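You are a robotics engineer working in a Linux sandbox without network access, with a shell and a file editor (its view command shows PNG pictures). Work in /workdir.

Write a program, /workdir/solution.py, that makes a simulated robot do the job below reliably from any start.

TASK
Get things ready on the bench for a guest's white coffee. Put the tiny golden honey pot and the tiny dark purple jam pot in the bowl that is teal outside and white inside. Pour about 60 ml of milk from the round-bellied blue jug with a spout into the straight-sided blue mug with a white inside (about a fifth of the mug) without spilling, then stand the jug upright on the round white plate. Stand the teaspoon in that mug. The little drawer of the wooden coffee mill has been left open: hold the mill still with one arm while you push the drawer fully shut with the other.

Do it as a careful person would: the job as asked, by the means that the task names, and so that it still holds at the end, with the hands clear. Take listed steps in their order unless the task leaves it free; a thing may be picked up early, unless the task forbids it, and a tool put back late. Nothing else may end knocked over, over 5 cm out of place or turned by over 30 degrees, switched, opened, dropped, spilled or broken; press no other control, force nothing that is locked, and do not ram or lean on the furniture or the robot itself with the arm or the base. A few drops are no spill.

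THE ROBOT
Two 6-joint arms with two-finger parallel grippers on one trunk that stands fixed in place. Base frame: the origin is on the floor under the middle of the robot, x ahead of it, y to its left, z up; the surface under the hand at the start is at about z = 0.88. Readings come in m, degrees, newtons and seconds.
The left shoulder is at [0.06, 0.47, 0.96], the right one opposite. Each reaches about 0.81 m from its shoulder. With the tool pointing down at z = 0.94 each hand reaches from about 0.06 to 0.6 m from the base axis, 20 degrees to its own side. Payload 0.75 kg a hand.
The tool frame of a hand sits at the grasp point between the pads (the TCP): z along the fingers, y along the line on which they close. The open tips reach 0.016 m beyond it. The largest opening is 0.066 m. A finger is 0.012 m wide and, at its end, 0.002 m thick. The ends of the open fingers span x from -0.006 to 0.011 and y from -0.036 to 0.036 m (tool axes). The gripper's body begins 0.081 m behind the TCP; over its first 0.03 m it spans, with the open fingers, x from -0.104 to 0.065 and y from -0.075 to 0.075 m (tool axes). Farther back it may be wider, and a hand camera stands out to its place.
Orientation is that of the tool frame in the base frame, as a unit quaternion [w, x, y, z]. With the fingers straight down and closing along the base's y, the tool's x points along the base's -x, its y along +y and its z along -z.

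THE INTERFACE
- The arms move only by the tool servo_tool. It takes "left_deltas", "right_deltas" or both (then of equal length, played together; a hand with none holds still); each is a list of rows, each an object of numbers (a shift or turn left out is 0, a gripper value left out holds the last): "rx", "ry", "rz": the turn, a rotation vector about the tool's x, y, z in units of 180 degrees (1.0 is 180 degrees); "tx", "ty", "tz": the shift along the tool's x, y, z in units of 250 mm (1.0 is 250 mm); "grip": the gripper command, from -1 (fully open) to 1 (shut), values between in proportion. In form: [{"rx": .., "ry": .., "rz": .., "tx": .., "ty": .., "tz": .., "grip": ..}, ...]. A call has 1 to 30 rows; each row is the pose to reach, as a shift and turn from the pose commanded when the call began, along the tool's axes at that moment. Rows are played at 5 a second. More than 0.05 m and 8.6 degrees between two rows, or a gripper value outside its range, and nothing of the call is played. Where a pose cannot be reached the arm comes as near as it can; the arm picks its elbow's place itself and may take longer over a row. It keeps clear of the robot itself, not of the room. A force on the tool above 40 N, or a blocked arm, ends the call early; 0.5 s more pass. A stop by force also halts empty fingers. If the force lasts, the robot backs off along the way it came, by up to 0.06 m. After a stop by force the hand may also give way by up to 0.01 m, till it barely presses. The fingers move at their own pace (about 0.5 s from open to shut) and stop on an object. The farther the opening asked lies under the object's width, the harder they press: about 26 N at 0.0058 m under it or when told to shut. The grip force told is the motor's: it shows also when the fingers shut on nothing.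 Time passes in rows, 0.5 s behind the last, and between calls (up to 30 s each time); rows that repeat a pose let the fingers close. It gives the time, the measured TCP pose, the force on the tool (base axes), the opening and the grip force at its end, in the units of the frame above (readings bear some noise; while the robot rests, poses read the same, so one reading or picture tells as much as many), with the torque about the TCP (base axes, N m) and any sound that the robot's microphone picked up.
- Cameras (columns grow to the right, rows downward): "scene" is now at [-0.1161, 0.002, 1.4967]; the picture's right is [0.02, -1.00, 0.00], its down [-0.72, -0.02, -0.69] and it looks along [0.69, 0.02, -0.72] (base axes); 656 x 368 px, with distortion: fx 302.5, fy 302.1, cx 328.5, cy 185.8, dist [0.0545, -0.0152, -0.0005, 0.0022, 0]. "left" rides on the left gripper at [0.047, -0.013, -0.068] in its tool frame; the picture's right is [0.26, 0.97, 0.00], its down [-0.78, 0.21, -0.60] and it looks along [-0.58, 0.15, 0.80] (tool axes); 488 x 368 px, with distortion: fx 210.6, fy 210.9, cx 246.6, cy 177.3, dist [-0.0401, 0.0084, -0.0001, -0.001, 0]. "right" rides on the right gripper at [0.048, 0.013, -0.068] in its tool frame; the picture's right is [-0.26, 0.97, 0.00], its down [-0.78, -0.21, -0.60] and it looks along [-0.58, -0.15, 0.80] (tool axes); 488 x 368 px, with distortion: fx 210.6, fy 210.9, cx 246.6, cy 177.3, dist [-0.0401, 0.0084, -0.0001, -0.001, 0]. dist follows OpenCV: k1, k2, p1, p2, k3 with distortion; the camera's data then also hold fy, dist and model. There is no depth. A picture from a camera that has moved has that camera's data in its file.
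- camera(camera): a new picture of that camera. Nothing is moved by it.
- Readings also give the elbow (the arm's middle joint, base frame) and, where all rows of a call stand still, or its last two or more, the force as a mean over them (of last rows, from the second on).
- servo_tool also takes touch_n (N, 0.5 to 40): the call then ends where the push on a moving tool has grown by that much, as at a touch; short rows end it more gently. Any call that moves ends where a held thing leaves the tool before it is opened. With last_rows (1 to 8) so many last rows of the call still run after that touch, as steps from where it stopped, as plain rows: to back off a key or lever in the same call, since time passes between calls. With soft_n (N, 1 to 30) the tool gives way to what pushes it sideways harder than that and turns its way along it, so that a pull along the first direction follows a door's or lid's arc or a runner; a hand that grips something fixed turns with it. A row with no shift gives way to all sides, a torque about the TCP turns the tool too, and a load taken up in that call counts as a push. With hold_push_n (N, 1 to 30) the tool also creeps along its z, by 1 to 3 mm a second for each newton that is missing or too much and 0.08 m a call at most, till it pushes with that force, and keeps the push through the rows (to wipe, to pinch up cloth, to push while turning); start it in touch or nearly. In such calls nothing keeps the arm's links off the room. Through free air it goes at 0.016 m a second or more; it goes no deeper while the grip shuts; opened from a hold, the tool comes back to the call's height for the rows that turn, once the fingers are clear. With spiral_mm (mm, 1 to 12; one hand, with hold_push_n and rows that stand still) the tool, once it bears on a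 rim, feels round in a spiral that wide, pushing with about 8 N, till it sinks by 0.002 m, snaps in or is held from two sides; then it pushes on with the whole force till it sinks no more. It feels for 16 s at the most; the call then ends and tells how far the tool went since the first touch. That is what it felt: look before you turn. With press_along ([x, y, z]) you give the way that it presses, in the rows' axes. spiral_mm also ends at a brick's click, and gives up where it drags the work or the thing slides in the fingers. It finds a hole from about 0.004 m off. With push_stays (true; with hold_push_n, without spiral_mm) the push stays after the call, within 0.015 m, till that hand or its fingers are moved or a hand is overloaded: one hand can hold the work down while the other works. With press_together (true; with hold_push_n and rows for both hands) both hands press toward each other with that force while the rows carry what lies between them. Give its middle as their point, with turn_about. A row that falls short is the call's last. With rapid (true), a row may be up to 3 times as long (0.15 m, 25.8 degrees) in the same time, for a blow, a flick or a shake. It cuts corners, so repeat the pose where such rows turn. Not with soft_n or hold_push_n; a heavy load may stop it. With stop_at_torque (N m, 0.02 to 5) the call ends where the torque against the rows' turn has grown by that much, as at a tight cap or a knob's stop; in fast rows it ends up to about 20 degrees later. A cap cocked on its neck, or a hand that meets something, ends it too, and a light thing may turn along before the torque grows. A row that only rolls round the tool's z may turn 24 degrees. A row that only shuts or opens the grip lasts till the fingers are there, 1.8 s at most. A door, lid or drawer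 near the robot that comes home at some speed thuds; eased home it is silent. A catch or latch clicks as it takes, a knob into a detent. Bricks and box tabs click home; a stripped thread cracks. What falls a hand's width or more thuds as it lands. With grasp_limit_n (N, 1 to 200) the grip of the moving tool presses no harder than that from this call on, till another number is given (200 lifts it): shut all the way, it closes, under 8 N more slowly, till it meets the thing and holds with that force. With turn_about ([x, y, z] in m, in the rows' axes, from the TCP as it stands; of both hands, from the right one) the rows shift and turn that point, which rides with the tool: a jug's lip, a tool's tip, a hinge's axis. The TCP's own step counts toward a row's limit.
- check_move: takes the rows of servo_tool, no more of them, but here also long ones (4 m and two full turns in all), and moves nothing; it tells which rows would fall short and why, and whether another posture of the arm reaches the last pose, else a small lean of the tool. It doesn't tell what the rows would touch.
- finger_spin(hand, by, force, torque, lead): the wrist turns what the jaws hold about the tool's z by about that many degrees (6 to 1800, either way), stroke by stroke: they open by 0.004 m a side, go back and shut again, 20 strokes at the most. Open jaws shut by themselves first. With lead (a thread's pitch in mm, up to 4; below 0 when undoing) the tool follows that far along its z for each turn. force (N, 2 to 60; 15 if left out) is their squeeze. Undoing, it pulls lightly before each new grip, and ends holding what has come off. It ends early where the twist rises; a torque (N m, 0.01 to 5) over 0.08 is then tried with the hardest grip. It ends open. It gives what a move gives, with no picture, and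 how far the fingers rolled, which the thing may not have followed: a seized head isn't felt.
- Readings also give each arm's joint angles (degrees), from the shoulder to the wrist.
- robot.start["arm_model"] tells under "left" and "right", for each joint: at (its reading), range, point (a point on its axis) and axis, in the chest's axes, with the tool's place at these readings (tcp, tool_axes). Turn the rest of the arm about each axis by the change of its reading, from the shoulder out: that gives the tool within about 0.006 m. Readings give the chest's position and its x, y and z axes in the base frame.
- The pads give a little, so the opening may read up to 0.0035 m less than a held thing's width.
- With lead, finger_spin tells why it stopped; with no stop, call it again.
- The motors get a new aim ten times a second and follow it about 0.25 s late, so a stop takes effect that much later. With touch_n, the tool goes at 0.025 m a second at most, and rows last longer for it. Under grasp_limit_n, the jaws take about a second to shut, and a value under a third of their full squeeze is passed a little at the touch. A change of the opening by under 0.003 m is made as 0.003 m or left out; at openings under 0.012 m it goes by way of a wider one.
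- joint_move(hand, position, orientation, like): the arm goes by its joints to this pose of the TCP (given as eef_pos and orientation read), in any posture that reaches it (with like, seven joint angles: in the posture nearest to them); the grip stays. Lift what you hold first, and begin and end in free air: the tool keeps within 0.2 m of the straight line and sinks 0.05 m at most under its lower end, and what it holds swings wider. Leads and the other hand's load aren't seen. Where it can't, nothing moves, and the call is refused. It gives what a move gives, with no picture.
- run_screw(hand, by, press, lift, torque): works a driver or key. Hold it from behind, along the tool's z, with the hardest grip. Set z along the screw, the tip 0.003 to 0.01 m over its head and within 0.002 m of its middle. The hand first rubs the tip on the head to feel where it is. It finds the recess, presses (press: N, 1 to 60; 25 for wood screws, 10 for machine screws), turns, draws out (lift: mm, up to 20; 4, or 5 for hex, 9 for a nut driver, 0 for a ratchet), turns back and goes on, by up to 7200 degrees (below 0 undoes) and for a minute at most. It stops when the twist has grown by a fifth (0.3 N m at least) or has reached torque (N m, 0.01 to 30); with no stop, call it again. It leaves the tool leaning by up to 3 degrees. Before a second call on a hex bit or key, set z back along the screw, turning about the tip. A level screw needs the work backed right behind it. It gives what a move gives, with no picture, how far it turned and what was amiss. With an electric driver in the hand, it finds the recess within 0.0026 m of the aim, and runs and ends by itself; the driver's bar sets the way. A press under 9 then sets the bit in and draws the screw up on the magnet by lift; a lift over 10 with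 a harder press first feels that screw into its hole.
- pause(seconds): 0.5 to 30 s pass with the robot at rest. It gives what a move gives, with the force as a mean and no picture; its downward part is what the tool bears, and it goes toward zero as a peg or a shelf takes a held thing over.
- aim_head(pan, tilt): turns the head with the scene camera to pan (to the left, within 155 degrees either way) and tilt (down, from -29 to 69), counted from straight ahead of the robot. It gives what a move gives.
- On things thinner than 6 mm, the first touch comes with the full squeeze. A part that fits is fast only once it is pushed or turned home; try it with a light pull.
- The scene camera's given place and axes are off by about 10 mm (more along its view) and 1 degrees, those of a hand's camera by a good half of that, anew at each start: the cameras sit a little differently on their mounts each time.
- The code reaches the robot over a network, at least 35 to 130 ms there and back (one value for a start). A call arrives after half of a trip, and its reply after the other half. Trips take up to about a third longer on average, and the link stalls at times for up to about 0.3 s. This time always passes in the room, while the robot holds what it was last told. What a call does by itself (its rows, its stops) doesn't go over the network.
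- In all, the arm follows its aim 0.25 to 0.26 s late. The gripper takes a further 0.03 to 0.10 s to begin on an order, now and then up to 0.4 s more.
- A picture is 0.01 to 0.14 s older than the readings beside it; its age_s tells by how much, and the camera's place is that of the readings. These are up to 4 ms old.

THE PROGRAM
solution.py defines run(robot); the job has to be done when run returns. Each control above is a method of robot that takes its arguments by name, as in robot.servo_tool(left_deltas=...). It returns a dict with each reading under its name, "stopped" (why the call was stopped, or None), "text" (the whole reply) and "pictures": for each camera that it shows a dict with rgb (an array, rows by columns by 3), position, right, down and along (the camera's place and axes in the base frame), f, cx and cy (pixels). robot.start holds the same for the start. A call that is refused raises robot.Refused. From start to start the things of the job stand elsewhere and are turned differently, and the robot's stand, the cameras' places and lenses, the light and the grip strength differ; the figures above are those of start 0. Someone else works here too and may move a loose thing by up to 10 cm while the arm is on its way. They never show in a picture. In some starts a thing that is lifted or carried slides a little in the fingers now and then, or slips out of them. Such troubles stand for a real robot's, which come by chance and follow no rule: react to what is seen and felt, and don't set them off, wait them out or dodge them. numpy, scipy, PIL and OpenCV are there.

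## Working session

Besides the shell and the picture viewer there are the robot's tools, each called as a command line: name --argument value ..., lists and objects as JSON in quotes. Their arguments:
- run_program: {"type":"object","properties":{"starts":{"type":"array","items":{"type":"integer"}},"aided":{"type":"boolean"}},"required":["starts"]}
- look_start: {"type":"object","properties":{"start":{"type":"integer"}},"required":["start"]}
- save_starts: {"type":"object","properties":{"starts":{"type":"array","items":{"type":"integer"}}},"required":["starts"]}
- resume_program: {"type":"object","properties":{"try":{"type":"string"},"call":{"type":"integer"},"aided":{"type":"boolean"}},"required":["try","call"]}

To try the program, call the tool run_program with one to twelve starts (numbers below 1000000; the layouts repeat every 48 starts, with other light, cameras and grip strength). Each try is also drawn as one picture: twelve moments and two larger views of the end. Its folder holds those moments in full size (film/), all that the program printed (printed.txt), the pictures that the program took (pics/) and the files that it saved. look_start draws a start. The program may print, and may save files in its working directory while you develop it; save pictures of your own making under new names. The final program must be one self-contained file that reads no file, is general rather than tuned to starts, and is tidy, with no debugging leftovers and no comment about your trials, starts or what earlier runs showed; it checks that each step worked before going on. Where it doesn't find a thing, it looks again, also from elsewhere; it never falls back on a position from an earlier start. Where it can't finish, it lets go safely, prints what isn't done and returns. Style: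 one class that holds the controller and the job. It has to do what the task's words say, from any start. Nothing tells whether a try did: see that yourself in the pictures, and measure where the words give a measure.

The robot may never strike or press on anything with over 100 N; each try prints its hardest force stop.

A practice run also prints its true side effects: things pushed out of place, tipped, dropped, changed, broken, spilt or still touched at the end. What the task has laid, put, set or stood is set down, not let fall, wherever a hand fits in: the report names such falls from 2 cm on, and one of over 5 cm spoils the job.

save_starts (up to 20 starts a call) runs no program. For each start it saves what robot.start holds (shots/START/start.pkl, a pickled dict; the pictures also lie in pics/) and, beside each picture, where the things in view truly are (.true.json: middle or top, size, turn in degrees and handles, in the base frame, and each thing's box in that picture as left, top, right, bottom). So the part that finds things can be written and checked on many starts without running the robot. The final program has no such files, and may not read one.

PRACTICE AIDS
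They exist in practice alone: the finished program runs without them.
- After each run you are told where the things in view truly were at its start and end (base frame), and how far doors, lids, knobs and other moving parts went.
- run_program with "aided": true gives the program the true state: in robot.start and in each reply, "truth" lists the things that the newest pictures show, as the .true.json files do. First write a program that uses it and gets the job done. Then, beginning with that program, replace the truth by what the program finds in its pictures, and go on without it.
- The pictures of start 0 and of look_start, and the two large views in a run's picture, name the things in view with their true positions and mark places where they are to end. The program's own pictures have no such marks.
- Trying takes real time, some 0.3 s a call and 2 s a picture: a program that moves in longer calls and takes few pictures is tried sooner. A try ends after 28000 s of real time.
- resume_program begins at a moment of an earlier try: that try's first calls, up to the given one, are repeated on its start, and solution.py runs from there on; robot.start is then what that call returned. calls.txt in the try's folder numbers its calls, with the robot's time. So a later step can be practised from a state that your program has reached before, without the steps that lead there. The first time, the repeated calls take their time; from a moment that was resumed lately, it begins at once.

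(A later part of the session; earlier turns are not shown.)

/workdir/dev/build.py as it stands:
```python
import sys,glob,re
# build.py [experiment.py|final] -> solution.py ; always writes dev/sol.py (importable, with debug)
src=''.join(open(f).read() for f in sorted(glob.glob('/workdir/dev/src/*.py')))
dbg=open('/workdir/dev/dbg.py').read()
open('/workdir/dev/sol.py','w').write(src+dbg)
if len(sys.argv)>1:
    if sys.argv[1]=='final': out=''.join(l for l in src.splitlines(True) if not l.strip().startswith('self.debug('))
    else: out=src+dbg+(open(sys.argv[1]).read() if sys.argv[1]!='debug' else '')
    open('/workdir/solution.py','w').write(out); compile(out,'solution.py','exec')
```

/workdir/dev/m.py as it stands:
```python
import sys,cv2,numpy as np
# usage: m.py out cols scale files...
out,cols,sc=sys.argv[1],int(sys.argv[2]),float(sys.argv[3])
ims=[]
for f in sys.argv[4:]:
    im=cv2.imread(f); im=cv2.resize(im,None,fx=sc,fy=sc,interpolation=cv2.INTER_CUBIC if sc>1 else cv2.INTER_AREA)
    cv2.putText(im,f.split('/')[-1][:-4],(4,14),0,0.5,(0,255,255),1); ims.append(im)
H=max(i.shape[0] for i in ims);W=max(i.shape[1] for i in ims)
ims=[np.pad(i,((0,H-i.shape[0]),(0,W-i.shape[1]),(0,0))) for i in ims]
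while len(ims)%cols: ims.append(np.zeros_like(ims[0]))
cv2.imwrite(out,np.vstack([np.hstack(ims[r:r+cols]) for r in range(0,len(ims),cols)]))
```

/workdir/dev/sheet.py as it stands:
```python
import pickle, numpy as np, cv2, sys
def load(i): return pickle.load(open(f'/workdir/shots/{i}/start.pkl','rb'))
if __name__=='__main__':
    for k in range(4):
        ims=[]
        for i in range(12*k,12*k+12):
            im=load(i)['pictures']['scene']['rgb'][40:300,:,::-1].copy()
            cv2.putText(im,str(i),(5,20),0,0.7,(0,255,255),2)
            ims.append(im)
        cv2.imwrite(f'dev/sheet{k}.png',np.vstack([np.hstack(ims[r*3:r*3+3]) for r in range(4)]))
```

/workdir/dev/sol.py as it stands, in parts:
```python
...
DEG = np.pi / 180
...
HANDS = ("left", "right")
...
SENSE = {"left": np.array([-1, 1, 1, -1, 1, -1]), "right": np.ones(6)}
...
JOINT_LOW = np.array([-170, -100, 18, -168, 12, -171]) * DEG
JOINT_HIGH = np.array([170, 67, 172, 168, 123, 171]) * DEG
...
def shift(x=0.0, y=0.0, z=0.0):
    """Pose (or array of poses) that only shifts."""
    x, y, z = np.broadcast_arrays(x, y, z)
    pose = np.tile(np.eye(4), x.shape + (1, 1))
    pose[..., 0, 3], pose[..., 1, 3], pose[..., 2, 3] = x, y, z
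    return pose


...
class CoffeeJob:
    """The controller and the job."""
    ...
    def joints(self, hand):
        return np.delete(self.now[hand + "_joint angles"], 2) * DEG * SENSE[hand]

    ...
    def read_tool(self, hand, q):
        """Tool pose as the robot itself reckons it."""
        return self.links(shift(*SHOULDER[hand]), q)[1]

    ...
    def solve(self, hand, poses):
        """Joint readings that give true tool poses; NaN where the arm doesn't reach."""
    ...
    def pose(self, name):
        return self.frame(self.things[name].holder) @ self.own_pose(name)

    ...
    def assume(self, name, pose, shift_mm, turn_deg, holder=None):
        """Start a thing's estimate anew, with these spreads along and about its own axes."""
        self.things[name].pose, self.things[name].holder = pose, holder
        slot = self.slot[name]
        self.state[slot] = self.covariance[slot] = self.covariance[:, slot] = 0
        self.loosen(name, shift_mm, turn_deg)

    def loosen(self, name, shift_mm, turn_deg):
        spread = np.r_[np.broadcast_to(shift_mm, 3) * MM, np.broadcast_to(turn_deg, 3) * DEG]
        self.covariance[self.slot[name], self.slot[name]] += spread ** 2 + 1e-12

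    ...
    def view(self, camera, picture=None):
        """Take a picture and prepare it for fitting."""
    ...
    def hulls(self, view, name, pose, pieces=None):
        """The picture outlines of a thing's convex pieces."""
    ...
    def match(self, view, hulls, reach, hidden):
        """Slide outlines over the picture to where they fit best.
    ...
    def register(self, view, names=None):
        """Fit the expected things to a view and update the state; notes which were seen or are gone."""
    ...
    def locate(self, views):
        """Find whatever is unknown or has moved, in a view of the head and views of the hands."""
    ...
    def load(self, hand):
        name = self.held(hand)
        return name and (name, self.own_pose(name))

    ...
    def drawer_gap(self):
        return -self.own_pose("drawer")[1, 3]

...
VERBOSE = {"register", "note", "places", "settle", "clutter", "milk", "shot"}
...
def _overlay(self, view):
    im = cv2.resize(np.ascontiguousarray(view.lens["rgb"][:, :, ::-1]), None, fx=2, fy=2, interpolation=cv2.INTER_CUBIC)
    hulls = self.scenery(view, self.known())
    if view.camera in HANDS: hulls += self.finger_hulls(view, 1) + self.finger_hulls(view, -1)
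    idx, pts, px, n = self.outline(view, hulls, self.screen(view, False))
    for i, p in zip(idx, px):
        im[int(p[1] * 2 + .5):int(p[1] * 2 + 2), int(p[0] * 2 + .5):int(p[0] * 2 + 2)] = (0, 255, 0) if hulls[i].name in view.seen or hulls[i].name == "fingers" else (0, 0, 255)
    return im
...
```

```bash
cd /workdir; ls runs | tail -8; grep -n -E "^ t=|MILK" runs/013_start0/log.txt | tail -40; tail -40 runs/013_start0/log.txt | cut -c1-220; cat dev/t_find.py; cat dev/t_job.py dev/fake.py
```

```text
012_start1
012_start13
012_start18
012_start35
013_start0
013_start23
013_start29
013_start37
80: t=51.7 STEP pour the milk
85: t=55.5 prospects [0.0138 0.0141 0.0148 0.0151 0.0159 0.0161]
86: t=55.5 choose jug left 0.0507 [ 0.09  0.   -1.  ] [1.   0.   0.09]
104: t=67.3 gripped jug 0.0597 25.7
107: t=70.2 TROUBLE the left arm was stopped: stopped in row 3 (left hand): the held thing left the tool; the commanded pose is now the measured one
116: t=74.8 prospects [0.0138 0.0141 0.0148 0.0151 0.0159 0.0161]
117: t=74.8 choose jug left 0.0507 [ 0.09  0.   -1.  ] [1.   0.   0.09]
133: t=87.4 gripped jug 0.0602 26.2
145: t=96.7 set down jug [261.   67.3 880.6] [-0.  0.  1.]
151: t=104.9 handle grasps [-1.     -1.      0.008   0.0085  0.0126  0.0116]
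168: t=115.3 gripped jug 0.0062 26.6
170: t=116.5 pour plan 0.013 [30. -8.] [ 0.259 -0.06   1.102]
176:  MILK [44] level 6.0 ml 0 strength 0.051 lowest 6.0 clear 1.00 tilt 36.1
180:  MILK [45] level 6.0 ml 0 strength 0.096 lowest 6.0 clear 1.00 tilt 44.6
184:  MILK [46] level 6.0 ml 0 strength 0.092 lowest 6.0 clear 1.00 tilt 48.8
188:  MILK [47] level 6.0 ml 0 strength 0.087 lowest 6.0 clear 1.00 tilt 54.2
192:  MILK [48] level 16.0 ml 35 strength 0.059 lowest 6.0 clear 1.00 tilt 59.0
196:  MILK [49] level 11.5 ml 19 strength 0.089 lowest 6.0 clear 1.00 tilt 63.2
200:  MILK [50] level 18.5 ml 44 strength 0.072 lowest 6.0 clear 1.00 tilt 68.8
204:  MILK [51] level 20.5 ml 51 strength 0.077 lowest 6.0 clear 1.00 tilt 70.9
208:  MILK [52] level 26.0 ml 70 strength 0.044 lowest 6.0 clear 1.00 tilt 72.1
212:  MILK [53] level 30.5 ml 85 strength 0.059 lowest 6.0 clear 1.00 tilt 77.0
216:  MILK [54] level 32.5 ml 92 strength 0.083 lowest 6.0 clear 1.00 tilt 36.1
219: t=172.1 STEP stand the jug on the plate
234: t=184.4 set down jug [1.2 1.5 7.3] [-0.01 -0.    1.  ]
237: t=187.2 STEP stand the teaspoon in the mug
239: t=187.2 choose spoon left 0.0394 [ 0.64  0.   -0.77] [-0.77  0.   -0.64]
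253: t=196.3 gripped spoon 0.0078 26.2
267: t=209.5 set down spoon [ 7.7 -7.3 31.2] [-0.65  0.71 -0.26]
270: t=212.5 STEP shut the mill's drawer
278: t=224.8 mill plan 0.0327 left [[0.417, 0.374, -0.828], [0.008, -0.053, 0.167]] 0.0 [105.  70. 225.   0.]
288: t=232.1 TROUBLE the mill is not where it was
300: t=236.7 mill plan 0.0327 left [[0.417, 0.374, -0.828], [0.008, -0.053, 0.167]] 0.0 [105.  70. 225.   0.]
311: t=245.9 TROUBLE the mill is not where it was
323: t=250.9 mill plan 0.0327 left [[0.417, 0.374, -0.828], [0.008, -0.053, 0.167]] 0.0 [105.  70. 225.   0.]
336: t=261.4 TROUBLE the mill is not where it was
348: t=266.0 mill plan 0.0327 left [[0.417, 0.374, -0.828], [0.008, -0.053, 0.167]] 0.0 [105.  70. 225.   0.]
357: t=272.9 TROUBLE the mill is not where it was
369: t=277.4 mill plan 0.0327 left [[0.417, 0.374, -0.828], [0.008, -0.053, 0.167]] 0.0 [105.  70. 225.   0.]
379: t=285.7 TROUBLE the mill is not where it was
  [91] t=266.0 cpu=24 right bowl:0.72 mill:0.66 mug:0.87 
  [92] t=266.0 cpu=24 scene drawer:0.47 mill:0.79 
  [93] t=266.0 cpu=24 left drawer:0.39 mill:0.91 
  [94] t=266.0 cpu=24 right drawer:0.33 mill:0.85 
  places plate=[ 330. -390.]/-0 bowl=[389. 439.]/0 mug=[ 366. -109.]/-5 jug=[ 332. -389.]/-15 mill=[555.  24.]/-102 drawer=[506.  35.]/-102 honey=[389. 457.]/30 jam=[390. 414.]/29 spoon=[ 373. -117.]/111
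 t=266.0 mill plan 0.0327 left [[0.417, 0.374, -0.828], [0.008, -0.053, 0.167]] 0.0 [105.  70. 225.   0.]
      #219 servo l n=11 t=270.7 p=[0.4815, 0.0621, 1.0972] w=0.0335 g=0.1 F=[-17.6, 15.9, -10.5] q=[41, 28, 49, 10, 73, -53]  left joints allow a turn about the tool's z of: [120.0, -220.0]
    settle left [-2.3  1.3 -0.5] [[-0.4, 0.1, 0.1, 0.3, 0.4, 0.2], [-0.1, -0.2, -0.0, 0.2, 0.0, -0.3]]
  [95] t=270.7 cpu=25 left drawer:0.57 mill:0.41 mug:0.83 
      #221 servo l n=1 t=271.7 p=[0.4815, 0.0594, 1.0965] w=0.0335 g=0.1 F=[22.9, -18.8, 9.7] q=[41, 28, 49, 9, 72, -51]  left joints allow a turn about the tool's z of: [120.0, -220.0]
    settle left [ 0.3 -0.1 -1.9] [[-0.4, 0.1, 0.3, 0.0, 0.4, 0.2], [0.0, -0.1, -0.0, 0.2, -0.1, 0.2]]
      #222 servo l n=3 t=272.9 p=[0.4899, 0.0416, 1.069] w=0.0335 g=0.2 F=[-13.5, 12.7, -4.2] q=[42, 31, 48, 8, 69, -50]  left joints allow a turn about the tool's z of: [120.0, -220.0]
    settle left [-1.1 -0.4  0. ] [[-0.4, -0.0, 0.3, 0.3, 0.4, 0.2], [-0.2, -0.1, 0.1, 0.2, -0.1, -0.1]]
  [96] t=272.9 cpu=25 left drawer:0.79 mill:0.40 mug:0.74 
 t=272.9 TROUBLE the mill is not where it was
      #224 servo l n=12 t=276.0 p=[0.2698, 0.3615, 1.1704] w=0.0335 g=0.0 F=[8.3, -4.6, 7.9] q=[19, -28, 97, 10, 98, -40]  left joints allow a turn about the tool's z of: [130.0, -210.0]
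    settle left [ 1.2 -0.2  2.2] [[-0.4, -0.0, 0.1, 0.3, -0.1, -0.4], [-0.2, -0.3, 0.1, 0.3, -0.1, -0.1]]
      #225 servo l n=1 t=277.4 p=[0.2694, 0.3622, 1.1704] w=0.0656 g=0.0 F=[-2.3, 0.2, -2.8] q=[19, -28, 97, 10, 98, -40]  left joints allow a turn about the tool's z of: [130.0, -210.0]
  [97] t=277.4 cpu=25 scene bowl:0.70 mug:0.86 plate:1.00 
  [98] t=277.4 cpu=26 scene mill:0.76 
  [99] t=277.4 cpu=26 left bowl:0.76 mill:0.73 mug:0.89 
  [100] t=277.4 cpu=26 right bowl:0.78 mill:0.62 mug:0.87 
  [101] t=277.4 cpu=26 scene drawer:0.47 mill:0.79 
  [102] t=277.4 cpu=26 left drawer:0.33 mill:0.88 
  [103] t=277.4 cpu=26 right drawer:0.24 mill:0.80 
  places plate=[ 330. -390.]/-0 bowl=[389. 439.]/0 mug=[ 366. -109.]/-5 jug=[ 332. -389.]/-15 mill=[555.  24.]/-103 drawer=[506.  35.]/-103 honey=[389. 457.]/30 jam=[390. 414.]/29 spoon=[ 373. -117.]/111
 t=277.4 mill plan 0.0327 left [[0.417, 0.374, -0.828], [0.008, -0.053, 0.167]] 0.0 [105.  70. 225.   0.]
      #229 servo l n=11 t=282.2 p=[0.4833, 0.0618, 1.0961] w=0.0335 g=0.0 F=[-18.2, 15.4, -10.0] q=[41, 28, 48, 10, 73, -54]  left joints allow a turn about the tool's z of: [120.0, -220.0]
    settle left [-0.8  0.7 -1.7] [[-0.4, 0.0, 0.1, 0.3, 0.3, 0.2], [-0.2, -0.3, 0.2, 0.3, -0.1, -0.1]]
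  [104] t=282.2 cpu=27 left drawer:0.68 mill:0.44 mug:0.83 
      #231 servo l n=2 t=283.4 p=[0.4919, 0.0445, 1.0684] w=0.0335 g=0.1 F=[1.1, 0.2, 5.1] q=[42, 32, 48, 10, 69, -52]  left joints allow a turn about the tool's z of: [120.0, -220.0]
      #232 servo l n=1 t=284.2 p=[0.4913, 0.0426, 1.0672] w=0.0335 g=0.1 F=[20.5, -19.5, 9.0] q=[42, 32, 48, 9, 69, -52]  left joints allow a turn about the tool's z of: [120.0, -220.0]
      #233 servo l n=1 t=284.9 p=[0.4949, 0.0466, 1.0662] w=0.0335 g=0.0 F=[16.6, -16.8, 4.3] q=[41, 32, 49, 9, 69, -52]  left joints allow a turn about the tool's z of: [120.0, -220.0]
      #234 servo l n=1 t=285.7 p=[0.4912, 0.0435, 1.0691] w=0.0335 g=0.0 F=[10.0, -9.4, 0.1] q=[42, 31, 49, 9, 69, -52]  left joints allow a turn about the tool's z of: [120.0, -220.0]
    settle left [-0.2 -0.2 -0.8] [[-0.0, 0.3, -0.1, 0.2, 0.3, 0.2], [-0.2, 0.2, 0.2, 0.2, 0.2, -0.2]]
  [105] t=285.7 cpu=27 left drawer:0.80 mill:0.37 
 t=285.7 TROUBLE the mill is not where it was
      #236 servo l n=11 t=288.7 p=[0.2666, 0.3607, 1.1707] w=0.0335 g=0.0 F=[8.7, -4.5, 8.5] q=[19, -29, 97, 10, 98, -41]  left joints allow a turn about the tool's z of: [130.0, -210.0]
    settle left [-1.9 -1.   1.9] [[-0.3, 0.3, 0.1, 0.2, -0.1, -0.1], [-0.2, -0.5, 0.2, 0.1, 0.2, -0.2]]
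      #237 servo l n=1 t=290.5 p=[0.2665, 0.3618, 1.1709] w=0.0656 g=0.0 F=[-0.9, -1.9, 0.0] q=[19, -29, 97, 11, 98, -41]  left joints allow a turn about the tool's z of: [130.0, -210.0]
import sol,sys,json,time
from sol import *
from sheet import load
from shapes0 import NAMES
sol.SAVE[0]=False; sol.VERBOSE.clear()
def truth(i):
    T={}
    for c in['scene','left','right']:
        for t in json.load(open(f'/workdir/shots/{i}/pics/000_{c}.true.json'))['things']:
            if 'centre' in t: T[t['name']]=t
            elif t['name']=='bowl': T.setdefault('teal breakfast bowl',dict(centre=t['top'],yaw=0))
            elif t['name']=='plate': T.setdefault('plate',dict(centre=t['top'],yaw=0))
    return T
def truepose(n,T):
    t=T[NAMES[n]]; a=t['yaw']*DEG; off={'jug':-.0184,'mug':-.019,'spoon':.0465}.get(n,0)
    return shift(t['centre'][0]+off*np.cos(a),t['centre'][1]+off*np.sin(a),.88)@turn('z',a)
def err(J,n,T):
    if J.things[n].pose is None: return None
    a,b=J.pose(n),truepose(n,T); return np.r_[(a-b)[:2,3]*1e3,((heading_of(a)-heading_of(b))/DEG+180)%360-180 if J.things[n].turns>1 else 0]
if __name__=='__main__':
  if len(sys.argv)>1: sol.VERBOSE.update(['spot','candidate','orient','register']); sol.SAVE[0]=True
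  E=[];t0=time.time()
  for i in [int(a) for a in sys.argv[1:]] or range(60):
    s=load(i); J=CoffeeJob(Record(start=s)); T=truth(i)
    J.locate([J.view(c,s['pictures'][c]) for c in ('scene',)+HANDS]); out=' '.join(J.uncalibrated)
    for n in NAMES:
        e=err(J,n,T)
        if e is None: out+=f' {n} MISSING'
        elif np.abs(e[:2]).max()>35 or abs(e[2])>10: out+=f' {n} {e.round()}'
    e=np.array([err(J,n,T) if J.things[n].pose is not None else [np.nan]*3 for n in NAMES]); E.append(e)
    if out or np.nanmax(np.abs(e-np.nanmedian(e,0))[:,:2])>12: print(i,out,'| after',np.abs(e[:,:2]).max(1).round())
  print(list(NAMES),'\n',np.nanmedian(np.abs(E),0).round(1).T,time.time()-t0)
from fake import *
import sys,io,contextlib
sol.VERBOSE.clear(); sol.VERBOSE.add('note'); sol.SAVE[0]=False
ids=[int(a) for a in sys.argv[1:] if a!='v'] or range(48)
for i in ids:
    J,R=make(i); t=time.process_time(); o=io.StringIO()
    with contextlib.redirect_stdout(o): J.run()
    L=o.getvalue().splitlines()
    if 'v' in sys.argv: print('\n'.join(L))
    pick=lambda k:[l.split(k)[1] for l in L if k in l]
    n=lambda k,c:' '.join(x.strip()[:c] for x in pick(k))
    print(i,f"t={R.t:.0f} cpu={time.process_time()-t:.0f} q3={R.minq:.0f}",'J',n('choose jug',1),n('pour plan',21).split(']')[0],'S',n('choose spoon',1),'M',n('mill plan',9)[:20],*sorted(set(pick('TROUBLE'))),L[-1] if L[-1]!='All done.' else '',flush=True)
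    if 0: print(i,f"t={R.t:.0f} cpu={time.process_time()-t:.0f} q3={R.minq:.0f}",'jug',[x.split()[0] for x in pick('choose jug')],[x[:22] for x in pick('pour plan')],'spoon',[x[:14] for x in pick('choose spoon')],'mill',[x[:14] for x in pick('mill plan')],sorted(set(pick('TROUBLE'))),L[-1] if L[-1]!='All done.' else '',flush=True)
# kinematic stand-in for the robot: checks planning on true layouts, no pictures
from t_find import *
import sol
class Fake:
    class Refused(Exception): pass
    def __init__(s,i):
        s.start=load(i); s.r=dict(s.start); s.t=0; s.calls=0; s.cmd={}; s.J=None; s.rows=0; s.minq=99; s.maxtilt=0
    def setq(s,h,q): s.r=dict(s.r); s.r[h+'_joint angles']=np.insert(q*SENSE[h]/DEG,2,0).tolist(); s.r['stopped']=None; s.r['time']=round(s.t,1); s.calls+=1; s.minq=min(s.minq,q[2]/DEG); return s.r
    def joint_move(s,hand,position,orientation,like):
        q=np.delete(like,2)*DEG*SENSE[hand]; s.cmd[hand]=s.J.read_tool(hand,q); s.t+=2; return s.setq(hand,q)
    def servo_tool(s,**k):
        h='left' if 'left_deltas' in k else 'right'; rows=k[h+'_deltas']; assert 1<=len(rows)<=30
        P=np.array([np.eye(4)]+[nudge(np.r_[np.array([r['tx'],r['ty'],r['tz']])*.25,np.array([r['rx'],r['ry'],r['rz']])*np.pi]) for r in rows])
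        l,a=apart(P[1:],P[:-1]); assert l.max()<.05 and a.max()<8.6*DEG,(l.max(),a.max()/DEG)
        s.cmd[h]=s.cmd[h]@P[-1]; s.t+=.6+.2*len(rows); w=.033*(1-rows[-1]['grip'])
        if w<.001:
            tip=(s.J.tool(h)@shift(*TIP))[:3,3]; w=0
            for n,o,r,ww in (('jug',(0,0,.078),.012,.059),('jug',(.039,0,.053),.01,.006),('honey',(0,0,.017),.01,.04),('jam',(0,0,.017),.01,.04),('spoon',(-.085,0,.003),.015,.006),('mill',(0,0,.155),.06,.003),('mill',(0,0,.104),.09,.01)):
                if np.linalg.norm((s.J.pose(n)@shift(*o))[:3,3]-tip)<r: w=ww
        s.r[h+'_width']=w
        return s.setq(h,s.last(h))
    def pause(s,seconds): s.t+=seconds; return s.r
    def aim_head(s,pan,tilt): s.r=dict(s.r); s.r['head pan, tilt']=[pan,tilt]; return s.r
def make(i,clutter=True):
    R=Fake(i); J=CoffeeJob(R); R.J=J; T=truth(i)
    for n in NAMES: J.assume(n,truepose(n,T),0,0)
    J.assume('drawer',shift(y=-.06),0,0,'mill')
    if clutter:
        v=J.view('scene',R.start['pictures']['scene']); J.register(v); J.map_clutter(v)
    play=J.play
    def play2(h,c,**k): R.last=lambda h:c[-1]; play(h,c,**k)
    J.play=play2; J.lag=lambda h,q,r:np.zeros(6)
    J.survey=lambda *a:None; J.look=lambda *a,**k:Record(seen={},gone=[])
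    def milk(v): R.maxtilt=max(R.maxtilt,np.arccos(J.pose('jug')[2,2])/DEG); return max(0,(R.maxtilt-61)*4.5)
    J.milk_in_mug=milk
    J.begin=lambda:[J.place_joints(h,J.solve(h,J.lookout(h))) for h in HANDS]
    return J,R
```

```bash
cd /workdir/dev; python3 m.py v.png 2 0.8 ../runs/013_start0/ov_095_left.jpg ../runs/013_start0/ov_105_left.jpg ../runs/013_start0/ov_103_right.jpg ../runs/013_start0/ov_102_left.jpg; ls ../runs/013_start0 | head -20; ls ../runs/013_start0/pics | head -5; ls ../runs/013_start0/pics | wc -l; cat ../runs/013_start0/pics/$(ls ../runs/013_start0/pics | grep json | tail -1); cat t_look.py
```

```text
calls.txt
clutter.png
film
film.png
log.txt
ov_001_left.jpg
ov_002_right.jpg
ov_003_scene.jpg
ov_004_left.jpg
ov_005_right.jpg
ov_006_scene.jpg
ov_007_left.jpg
ov_008_right.jpg
ov_009_scene.jpg
ov_010_left.jpg
ov_011_right.jpg
ov_012_left.jpg
ov_013_left.jpg
ov_014_left.jpg
ov_015_left.jpg
000_left.json
000_left.png
000_right.json
000_right.png
000_scene.json
172
{"position": [0.4661, 0.1172, 1.102], "right": [0.9508, 0.251, 0.1812], "down": [-0.0651, -0.4103, 0.9096], "along": [0.3027, -0.8768, -0.3737], "f": 210.6, "cx": 246.6, "cy": 177.3, "fy": 210.9, "dist": [-0.0401, 0.0084, -0.0001, -0.001, 0], "model": "radial", "age_s": 0.106}import glob
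from t_find import *
def looks():
    for f in sorted(glob.glob('/workdir/runs/007_start*/look.pkl'),key=lambda f:int(f.split('start')[1].split('/')[0])):
        yield int(f.split('start')[1].split('/')[0]), pickle.load(open(f,'rb'))
if __name__=='__main__':
  want=[int(a) for a in sys.argv[1:]]
  if want: sol.VERBOSE.update(['candidate','orient','register']); sol.SAVE[0]=True
  for i,L in looks():
    if want and i not in want: continue
    t0=time.time(); T=truth(i); S=load(i); J=CoffeeJob(Record(start=S)); [J.view(h,S['pictures'][h]) for h in HANDS]; J.now=L['now']
    V=[J.view(c,L['pics'][c]['pictures'][c]) for c in ('scene',)+HANDS]; out=''
    J.locate(V); out+=' '.join(J.uncalibrated)
    for n in NAMES:
        e=err(J,n,T)
        if e is None: out+=f' {n} MISSING'
        elif np.abs(e[:2]).max()>25 or abs(e[2])>6: out+=f' {n} {e.round()}'
    e=np.array([err(J,n,T) if J.things[n].pose is not None else [np.nan]*3 for n in NAMES])
    print(i,out,'| after',np.abs(e[:,:2]).max(1).round(),'drawer',(J.own_pose('drawer')[1,3]*1e3).round(),round(time.time()-t0,1))
```

View /workdir/dev/v.png

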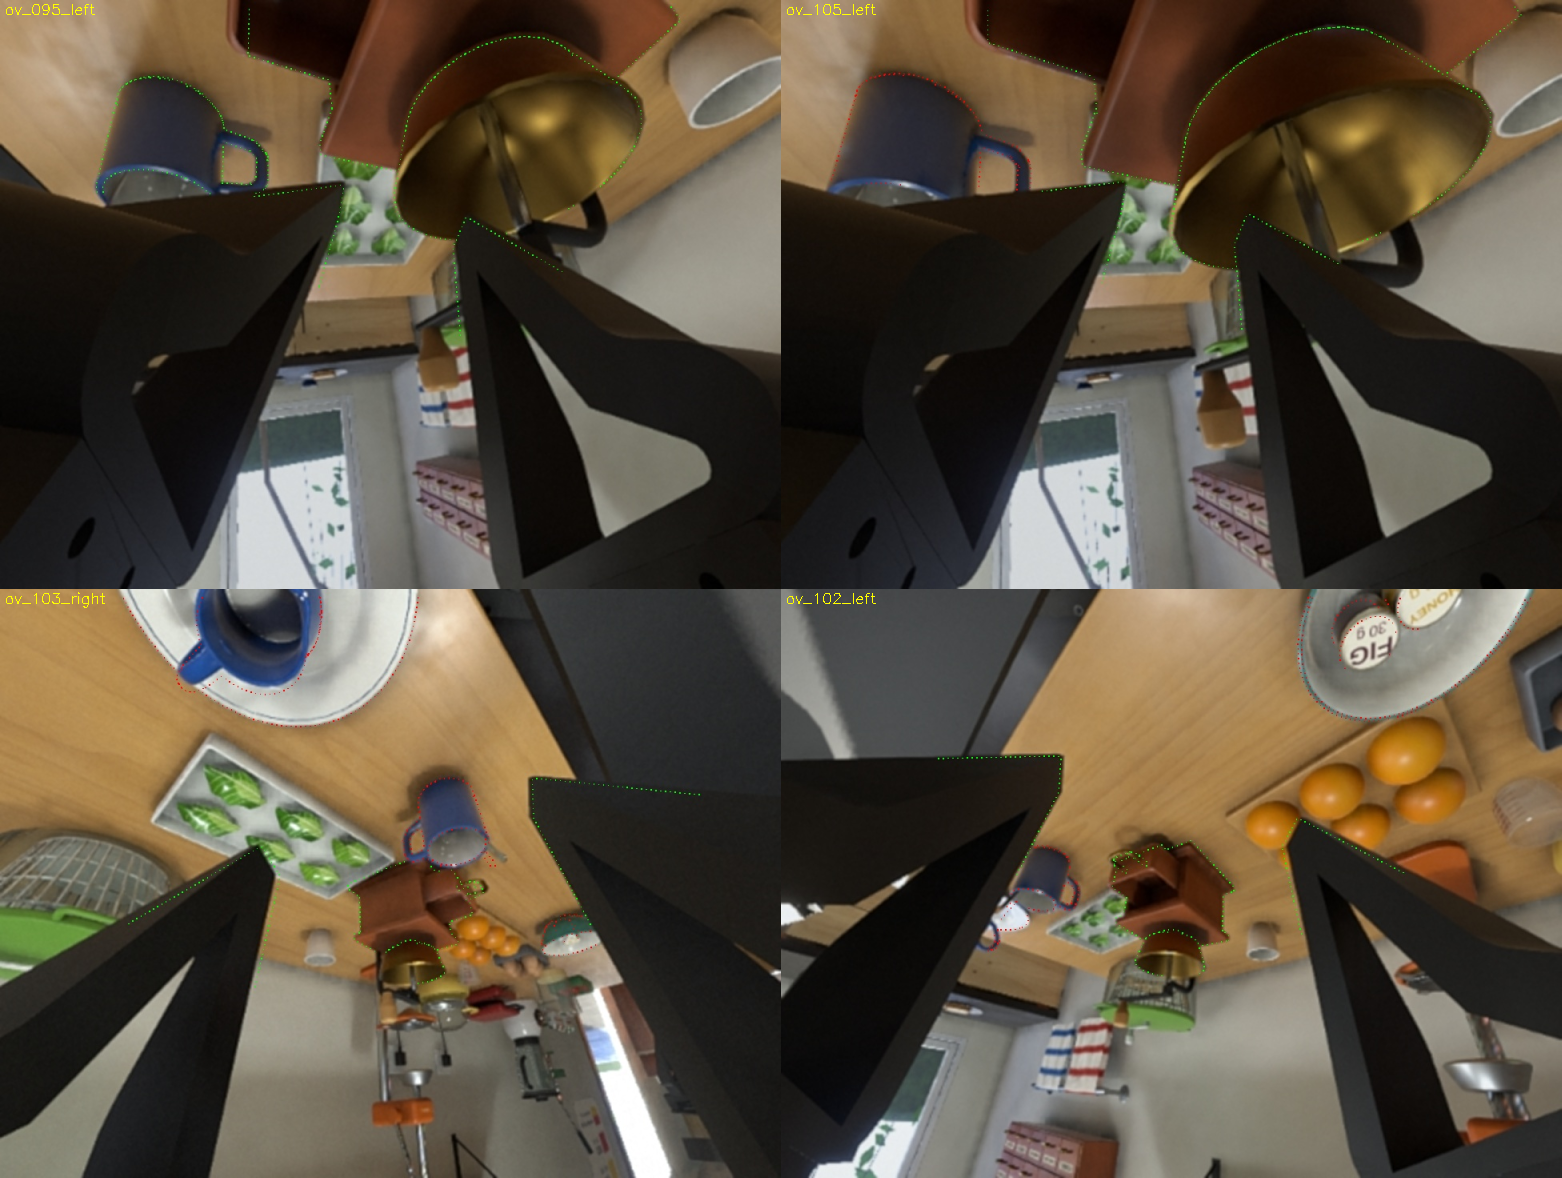

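```bash
cd /workdir; ls runs/013_start0/pics | tail -12; head -5 runs/013_start0/calls.txt; tail -5 runs/013_start0/calls.txt; python3 - <<'E'
import json,glob
for f in sorted(glob.glob('/workdir/shots/*/pics/000_scene.true.json'))[:3]:
    for t in json.load(open(f))['things']:
        if 'mill' in t['name']: print(t)
E
cat dev/shapes0.py | grep -n -i -A6 "mill\|drawer" | head -40
```

```text
254_left.json
254_left.png
257_scene.json
257_scene.png
258_left.json
258_left.png
259_right.json
259_right.png
261_left.json
261_left.png
266_left.json
266_left.png
1 2.1 s joint_move
2 4.1 s joint_move
3 5.2 s aim_head
4 5.3 s camera
5 5.4 s camera
233 284.9 s servo_tool
234 285.7 s servo_tool
235 285.8 s camera
236 288.7 s servo_tool
237 290.5 s servo_tool
{'name': 'coffee mill', 'centre': [0.553, 0.026, 0.978], 'size': [0.15, 0.15, 0.196], 'yaw': -101.0, 'tilt': 0, 'foot_top_z': [0.88, 1.076], 'box': [294, 95, 355, 184]}
{'name': 'coffee mill drawer', 'centre': [0.484, 0.04, 0.921], 'handles': [[0.408, 0.055, 0.93]], 'moves': 'slides', 'axis': [-0.98, 0.2, 0.0], 'now': 0.06, 'shut_open': [0.0, 0.075], 'box': [297, 151, 339, 190]}
{'name': 'coffee mill crank', 'centre': [0.541, -0.033, 1.101], 'handles': [[0.536, -0.057, 1.116]], 'moves': 'turns', 'axis': [0.0, 0.0, -1.0], 'pivot': [0.553, 0.026, 1.076], 'now': 0.0, 'shut_open': [0.0, 360.0], 'box': [321, 88, 359, 107]}
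{'name': 'coffee mill', 'centre': [0.581, 0.107, 0.978], 'size': [0.15, 0.15, 0.196], 'yaw': -64.0, 'tilt': 0, 'foot_top_z': [0.88, 1.076], 'box': [279, 115, 331, 186]}
{'name': 'coffee mill drawer', 'centre': [0.518, 0.075, 0.921], 'handles': [[0.448, 0.041, 0.93]], 'moves': 'slides', 'axis': [-0.9, -0.44, 0.0], 'now': 0.06, 'shut_open': [0.0, 0.075], 'box': [296, 156, 329, 187]}
{'name': 'coffee mill crank', 'centre': [0.608, 0.053, 1.101], 'handles': [[0.619, 0.031, 1.116]], 'moves': 'turns', 'axis': [0.0, 0.0, -1.0], 'pivot': [0.581, 0.107, 1.076], 'now': 0.0, 'shut_open': [0.0, 360.0], 'box': [299, 100, 329, 123]}
{'name': 'coffee mill', 'centre': [0.55, 0.116, 0.978], 'size': [0.15, 0.15, 0.196], 'yaw': -20.0, 'tilt': 0, 'foot_top_z': [0.88, 1.076], 'box': [316, 134, 381, 208]}
{'name': 'coffee mill drawer', 'centre': [0.525, 0.05, 0.921], 'handles': [[0.498, -0.023, 0.93]], 'moves': 'slides', 'axis': [-0.35, -0.94, 0.0], 'now': 0.06, 'shut_open': [0.0, 0.075], 'box': [358, 172, 398, 208]}
{'name': 'coffee mill crank', 'centre': [0.606, 0.095, 1.101], 'handles': [[0.63, 0.086, 1.116]], 'moves': 'turns', 'axis': [0.0, 0.0, -1.0], 'pivot': [0.55, 0.116, 1.076], 'now': 0.0, 'shut_open': [0.0, 360.0], 'box': [348, 106, 371, 140]}
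14: mill=[75,10,62,100,70,110, 20,112, 42,132, 52,160, 45,15,75,122, 148],
15- spoon=[-70,25,4,3,45,25,14.5,9,6,9],
16-)
17-JZ=[0,8,20,33,46,60,70,80,90,100]
18-def build(name,p,opened=60):
19-    if name=='jug':
20-        rings=[]
--
31:    if name=='mill':
32-        S=box('wood',-p[0],p[0],-p[0],p[0],0,p[1])+box('wood',-p[2],p[2],-p[2],p[2],p[1],p[3])
33-        S+=box('wood',-p[12],p[12],-p[15]+60-opened,-60,p[13],p[14])
34-        S+=tube('any',[(-20,-p[15]+60-opened,50),(-20,-p[16]+60-opened,50),(20,-p[16]+60-opened,50),(20,-p[15]+60-opened,50)],4)
35-        S+=box('wood',-p[4],p[4],-p[4],p[4],p[3],p[5])+lathe('gold',[(p[6],p[7]),(p[8],p[9]),(p[10],p[11])])
36-        S+=tube('any',[(0,60,110),(0,60,180),(0,0,188),(0,0,198),(85,0,198)],7)+tube('any',[(85,0,210),(85,0,235)],13)
37-    if name=='spoon':
--
41:NAMES={'jug':'milk jug','mug':'blue mug','bowl':'teal breakfast bowl','plate':'plate','honey':'small honey pot','jam':'small jam pot','mill':'coffee mill','spoon':'teaspoon'}
42-def truepose(name,T):
43-    t=T[NAMES[name]]; a=np.radians(t['yaw']); off={'jug':.019,'mug':.0195}.get(name,0)
44-    return np.array([t['centre'][0]-off*np.cos(a),t['centre'][1]-off*np.sin(a),a])
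```

```bash
cd /workdir/dev; cat > replay.py <<'E'
# rebuild readings for the pictures of a run from the pictures' json and log.txt
from t_find import *
import re,glob,os
def pics(run):
    d=f'/workdir/runs/{run}'; i=int(run.split('start')[1]); S=load(i) if os.path.exists(f'/workdir/shots/{i}') else load(0)
    J=CoffeeJob(Record(start=S)); mount={}
    def given(p):
        g=np.eye(4); g[:3]=np.array([p[k] for k in('right','down','along','position')]).T; g[:3,:3]=Rotation.from_matrix(g[:3,:3]).as_matrix(); return g
    for h in HANDS: mount[h]=np.linalg.inv(J.read_tool(h,J.joints(h)))@given(S['pictures'][h])
    L={}
    for l in open(d+'/log.txt'):
        m=re.match(r'\s+#(\d+) (\w+) (\w) n=\d+ t=(\S+) p=.* w=(\S+) g=.* q=(\[.*?\])',l)
        if m and m[2] in('servo','joint'): L[int(m[1])]=({'l':'left','r':'right'}[m[3]],float(m[4]),float(m[5]),eval(m[6]))
    now=dict(S); out=[]
    for f in sorted(glob.glob(d+'/pics/*.json')):
        k,c=os.path.basename(f)[:-5].split('_'); k=int(k)
        if k==0: continue
        out.append((k,c,f))
    # map pictures to calls by order
    calls=[l.split() for l in open(d+'/calls.txt')]; res=[]; it=iter(out)
    for n,t,_,name in [c[:4] for c in calls]:
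        n=int(n)
        if n in L:
            h,t,w,q=L[n]; now=dict(now); now['time']=t; now[h+'_width']=w; now[h+'_joint angles']=np.insert(q,2,0).astype(float).tolist()
        if name=='camera':
            k,c,f=next(it); p=json.load(open(f)); p['file']=f[:-4]+'png'
            if c in HANDS:
                import sol; lo,hi=sol.JOINT_LOW.copy(),sol.JOINT_HIGH.copy(); sol.JOINT_LOW[:]=-9; sol.JOINT_HIGH[:]=9
                q=J.solve(c,given(p)@np.linalg.inv(mount[c])); sol.JOINT_LOW[:]=lo; sol.JOINT_HIGH[:]=hi
                now=dict(now); now[c+'_joint angles']=np.insert(q*SENSE[c]/DEG,2,0).tolist()
            res.append(Record(n=n,t=float(t),camera=c,p=p,now=now))
    return S,res
def see(J,r):
    J.now=r.now; r.p['rgb']=np.ascontiguousarray(cv2.imread(r.p['file'])[:,:,::-1]); return J.view(r.camera,r.p)
def fresh(S):
    J=CoffeeJob(Record(start=S)); [J.view(h,S['pictures'][h]) for h in HANDS]; return J
E
cat > t_mill.py <<'E'
from replay import *
sol.VERBOSE.update(['spot'] if 'v' in sys.argv else [])
for run in [a for a in sys.argv[1:] if a!='v']:
    S,R=pics(run); J=fresh(S); J.locate([see(J,r) for r in R[:3]]); print(run,'gap',round(J.drawer_gap()*1e3,1))
    t0=float([l for l in open(f'/workdir/runs/{run}/log.txt') if 'STEP shut' in l][0].split('=')[1].split()[0])
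    for n in ('jug','honey','jam','spoon'): J.things[n].pose=None
    for r in [r for r in R if r.t>t0][:12]:
        J.loosen('mill',(2,2,0),(0,0,.7)); v=J.register(see(J,r)); print(r.n,r.camera,{k:round(float(x),2) for k,x in v.seen.items()},v.gone,round(J.drawer_gap()*1e3,1),(np.sqrt(np.diag(J.covariance))[J.slot['drawer']][1]*1e3).round(1))
        cv2.imwrite(f'/tmp/o_{run[-2:]}_{r.n}.jpg',sol._overlay(J,v))
E
export OMP_NUM_THREADS=1; python3 build.py; python3 t_mill.py 013_start0 013_start29 013_start23 013_start37
```

```text
013_start0 gap 53.7
176 left {'mug': 0.64, 'plate': 0.84} [] 53.7 1.0
181 scene {'bowl': 0.7, 'drawer': 0.33, 'mill': 0.83, 'mug': 0.84, 'plate': 0.88} [] 52.9 0.9
183 left {'drawer': 0.75, 'mill': 0.43, 'mug': 0.92} [] 53.7 0.6
187 left {'drawer': 0.81, 'mill': 0.36} [] 54.1 0.5
190 scene {'bowl': 0.68, 'drawer': 0.37, 'mill': 0.82, 'mug': 0.85, 'plate': 0.88} [] 53.9 0.5
191 left {'bowl': 0.78, 'drawer': 0.4, 'mill': 0.88, 'mug': 0.9} [] 54.2 0.5
192 right {'bowl': 0.72, 'drawer': 0.47, 'mill': 0.82, 'mug': 0.83} [] 54.5 0.5
194 left {'drawer': 0.72, 'mill': 0.45, 'mug': 0.86} [] 54.6 0.4
199 left {'drawer': 0.81, 'mill': 0.37} [] 54.8 0.4
202 scene {'bowl': 0.73, 'drawer': 0.32, 'mill': 0.81, 'mug': 0.86, 'plate': 0.88} [] 54.7 0.4
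203 left {'bowl': 0.82, 'drawer': 0.5, 'mill': 0.87, 'mug': 0.89} [] 54.9 0.4
204 right {'bowl': 0.76, 'drawer': 0.62, 'mill': 0.77, 'mug': 0.88} [] 55.0 0.4
013_start29 gap 46.6
172 left {'mug': 0.72, 'plate': 0.78} [] 46.5 1.1
177 scene {'bowl': 0.69, 'drawer': 0.56, 'mill': 0.82, 'mug': 0.85, 'plate': 0.78} [] 46.9 0.9
179 left {'drawer': 0.5, 'mill': 0.47, 'mug': 0.79} [] 47.1 0.9
182 scene {'bowl': 0.7, 'drawer': 0.54, 'mill': 0.81, 'mug': 0.85, 'plate': 0.78} [] 47.1 0.8
183 left {'bowl': 0.69, 'drawer': 0.36, 'mill': 0.91, 'mug': 0.75, 'plate': 0.61} [] 47.2 0.7
184 right {'bowl': 0.77, 'drawer': 0.32, 'mill': 0.84, 'mug': 0.77, 'plate': 0.91} [] 47.3 0.7
186 left {'drawer': 0.5, 'mill': 0.43, 'mug': 0.78} [] 47.3 0.7
191 left {'drawer': 0.56, 'mill': 0.39} [] 47.3 0.7
194 scene {'bowl': 0.69, 'drawer': 0.56, 'mill': 0.8, 'mug': 0.85, 'plate': 0.78} [] 47.2 0.7
195 left {'bowl': 0.72, 'drawer': 0.27, 'mill': 0.86, 'mug': 0.81, 'plate': 0.68} [] 47.3 0.6
196 right {'bowl': 0.81, 'drawer': 0.46, 'mill': 0.82, 'mug': 0.8, 'plate': 0.91} [] 47.3 0.6
198 left {'drawer': 0.57, 'mill': 0.44, 'mug': 0.83} [] 47.3 0.6
013_start23 gap 59.8
224 left {'mug': 0.62, 'plate': 0.84} [] 59.6 0.9
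229 scene {'bowl': 0.67, 'drawer': 0.34, 'mill': 0.79, 'mug': 0.85, 'plate': 0.89} [] 59.6 0.8
231 left {'drawer': 0.52, 'mill': 0.25} [] 60.0 0.6
234 scene {'bowl': 0.66, 'drawer': 0.33, 'mill': 0.79, 'mug': 0.84, 'plate': 0.89} [] 60.0 0.6
235 left {'bowl': 0.79, 'drawer': 0.55, 'mill': 0.86, 'mug': 0.83, 'plate': 0.77} [] 60.0 0.5
236 right {'drawer': 0.42, 'mill': 0.9, 'mug': 0.94, 'plate': 1.0} [] 60.0 0.5
238 left {'drawer': 0.48, 'mill': 0.27} [] 60.1 0.5
241 scene {'bowl': 0.63, 'drawer': 0.33, 'mill': 0.78, 'mug': 0.83, 'plate': 0.89} [] 60.1 0.4
242 left {'bowl': 0.8, 'drawer': 0.46, 'mill': 0.88, 'mug': 0.9, 'plate': 0.79} [] 60.1 0.4
243 right {'drawer': 0.28, 'mill': 0.93, 'mug': 0.95, 'plate': 0.99} [] 60.1 0.4
245 left {'drawer': 0.49, 'mill': 0.26} [] 60.1 0.4
248 scene {'bowl': 0.63, 'drawer': 0.31, 'mill': 0.79, 'mug': 0.82, 'plate': 0.89} [] 60.1 0.4
013_start37 gap 57.0
181 left {'mug': 0.67, 'plate': 0.74} [] 56.9 1.0
184 scene {'bowl': 0.72, 'drawer': 0.47, 'mill': 0.79, 'mug': 0.87, 'plate': 0.79} [] 57.0 0.9
186 right {'mill': 0.07} [] 56.9 0.9
189 scene {'bowl': 0.71, 'mug': 0.91, 'plate': 0.79} [] 56.9 0.9
190 left {'bowl': 0.89, 'mug': 0.67} [] 56.9 0.9
191 right {'bowl': 0.4, 'mug': 0.75, 'plate': 0.81} [] 56.9 0.9
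192 scene {'bowl': 0.72, 'mug': 0.87, 'plate': 0.79} [] 56.8 0.9
193 scene {'bowl': 0.74, 'mug': 0.9, 'plate': 0.79} [] 56.8 0.9
194 scene {'bowl': 0.74, 'mug': 0.87, 'plate': 0.79} [] 56.8 0.9
```

```bash
cd /workdir/dev; cat > t_mill2.py <<'E'
from replay import *
out=[]
for run,ns in (('013_start0',(183,191)),('013_start29',(179,183,184)),('013_start23',(231,235,236))):
    S,R=pics(run); J=fresh(S); J.locate([see(J,r) for r in R[:3]]); J.assume('drawer',shift(y=-.06),0,0,'mill')
    for n in ('jug','honey','jam','spoon'): J.things[n].pose=None
    for r in [r for r in R if r.n in ns]:
        J.loosen('mill',(2,2,0),(0,0,.7)); v=J.register(see(J,r)); print(r.n,r.camera,{k:round(float(x),2) for k,x in v.seen.items()})
        im=np.ascontiguousarray(v.lens['rgb'][:,:,::-1]); H=J.hulls(v,'drawer',J.pose('drawer')); px=np.concatenate([h.pixels for h in H]); c=np.clip((px.min(0)+px.max(0))/2,30,(458,338)); s=max(np.ptp(px,axis=0).max()*.7,35); k=200/s
        A=np.c_[np.eye(2)*k,200-c*k]; big=cv2.warpAffine(im,A,(400,400),flags=cv2.INTER_CUBIC); big=np.uint8(255*(big/255)**.7)
        for h in H: cv2.polylines(big,[np.int32((h.pixels*k+A[:,2])*8)],True,(0,255,0),1,shift=3)
        out.append(big)
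cv2.imwrite('v.png',np.vstack([np.hstack(out[:4]),np.hstack(out[4:])]))
E
export OMP_NUM_THREADS=1; python3 t_mill2.py
```

```text
183 left {'drawer': 0.87, 'mill': 0.42, 'mug': 0.89}
191 left {'bowl': 0.77, 'drawer': 0.71, 'mill': 0.87, 'mug': 0.9}
179 left {'drawer': 0.8, 'mill': 0.45, 'mug': 0.79}
183 left {'bowl': 0.7, 'drawer': 0.65, 'mill': 0.9, 'mug': 0.76, 'plate': 0.62}
184 right {'bowl': 0.77, 'drawer': 0.64, 'mill': 0.82, 'mug': 0.78, 'plate': 0.91}
231 left {'drawer': 0.55, 'mill': 0.21}
235 left {'bowl': 0.83, 'drawer': 0.5, 'mill': 0.85, 'mug': 0.85, 'plate': 0.77}
236 right {'drawer': 0.37, 'mill': 0.9, 'mug': 0.95, 'plate': 1.0}
```

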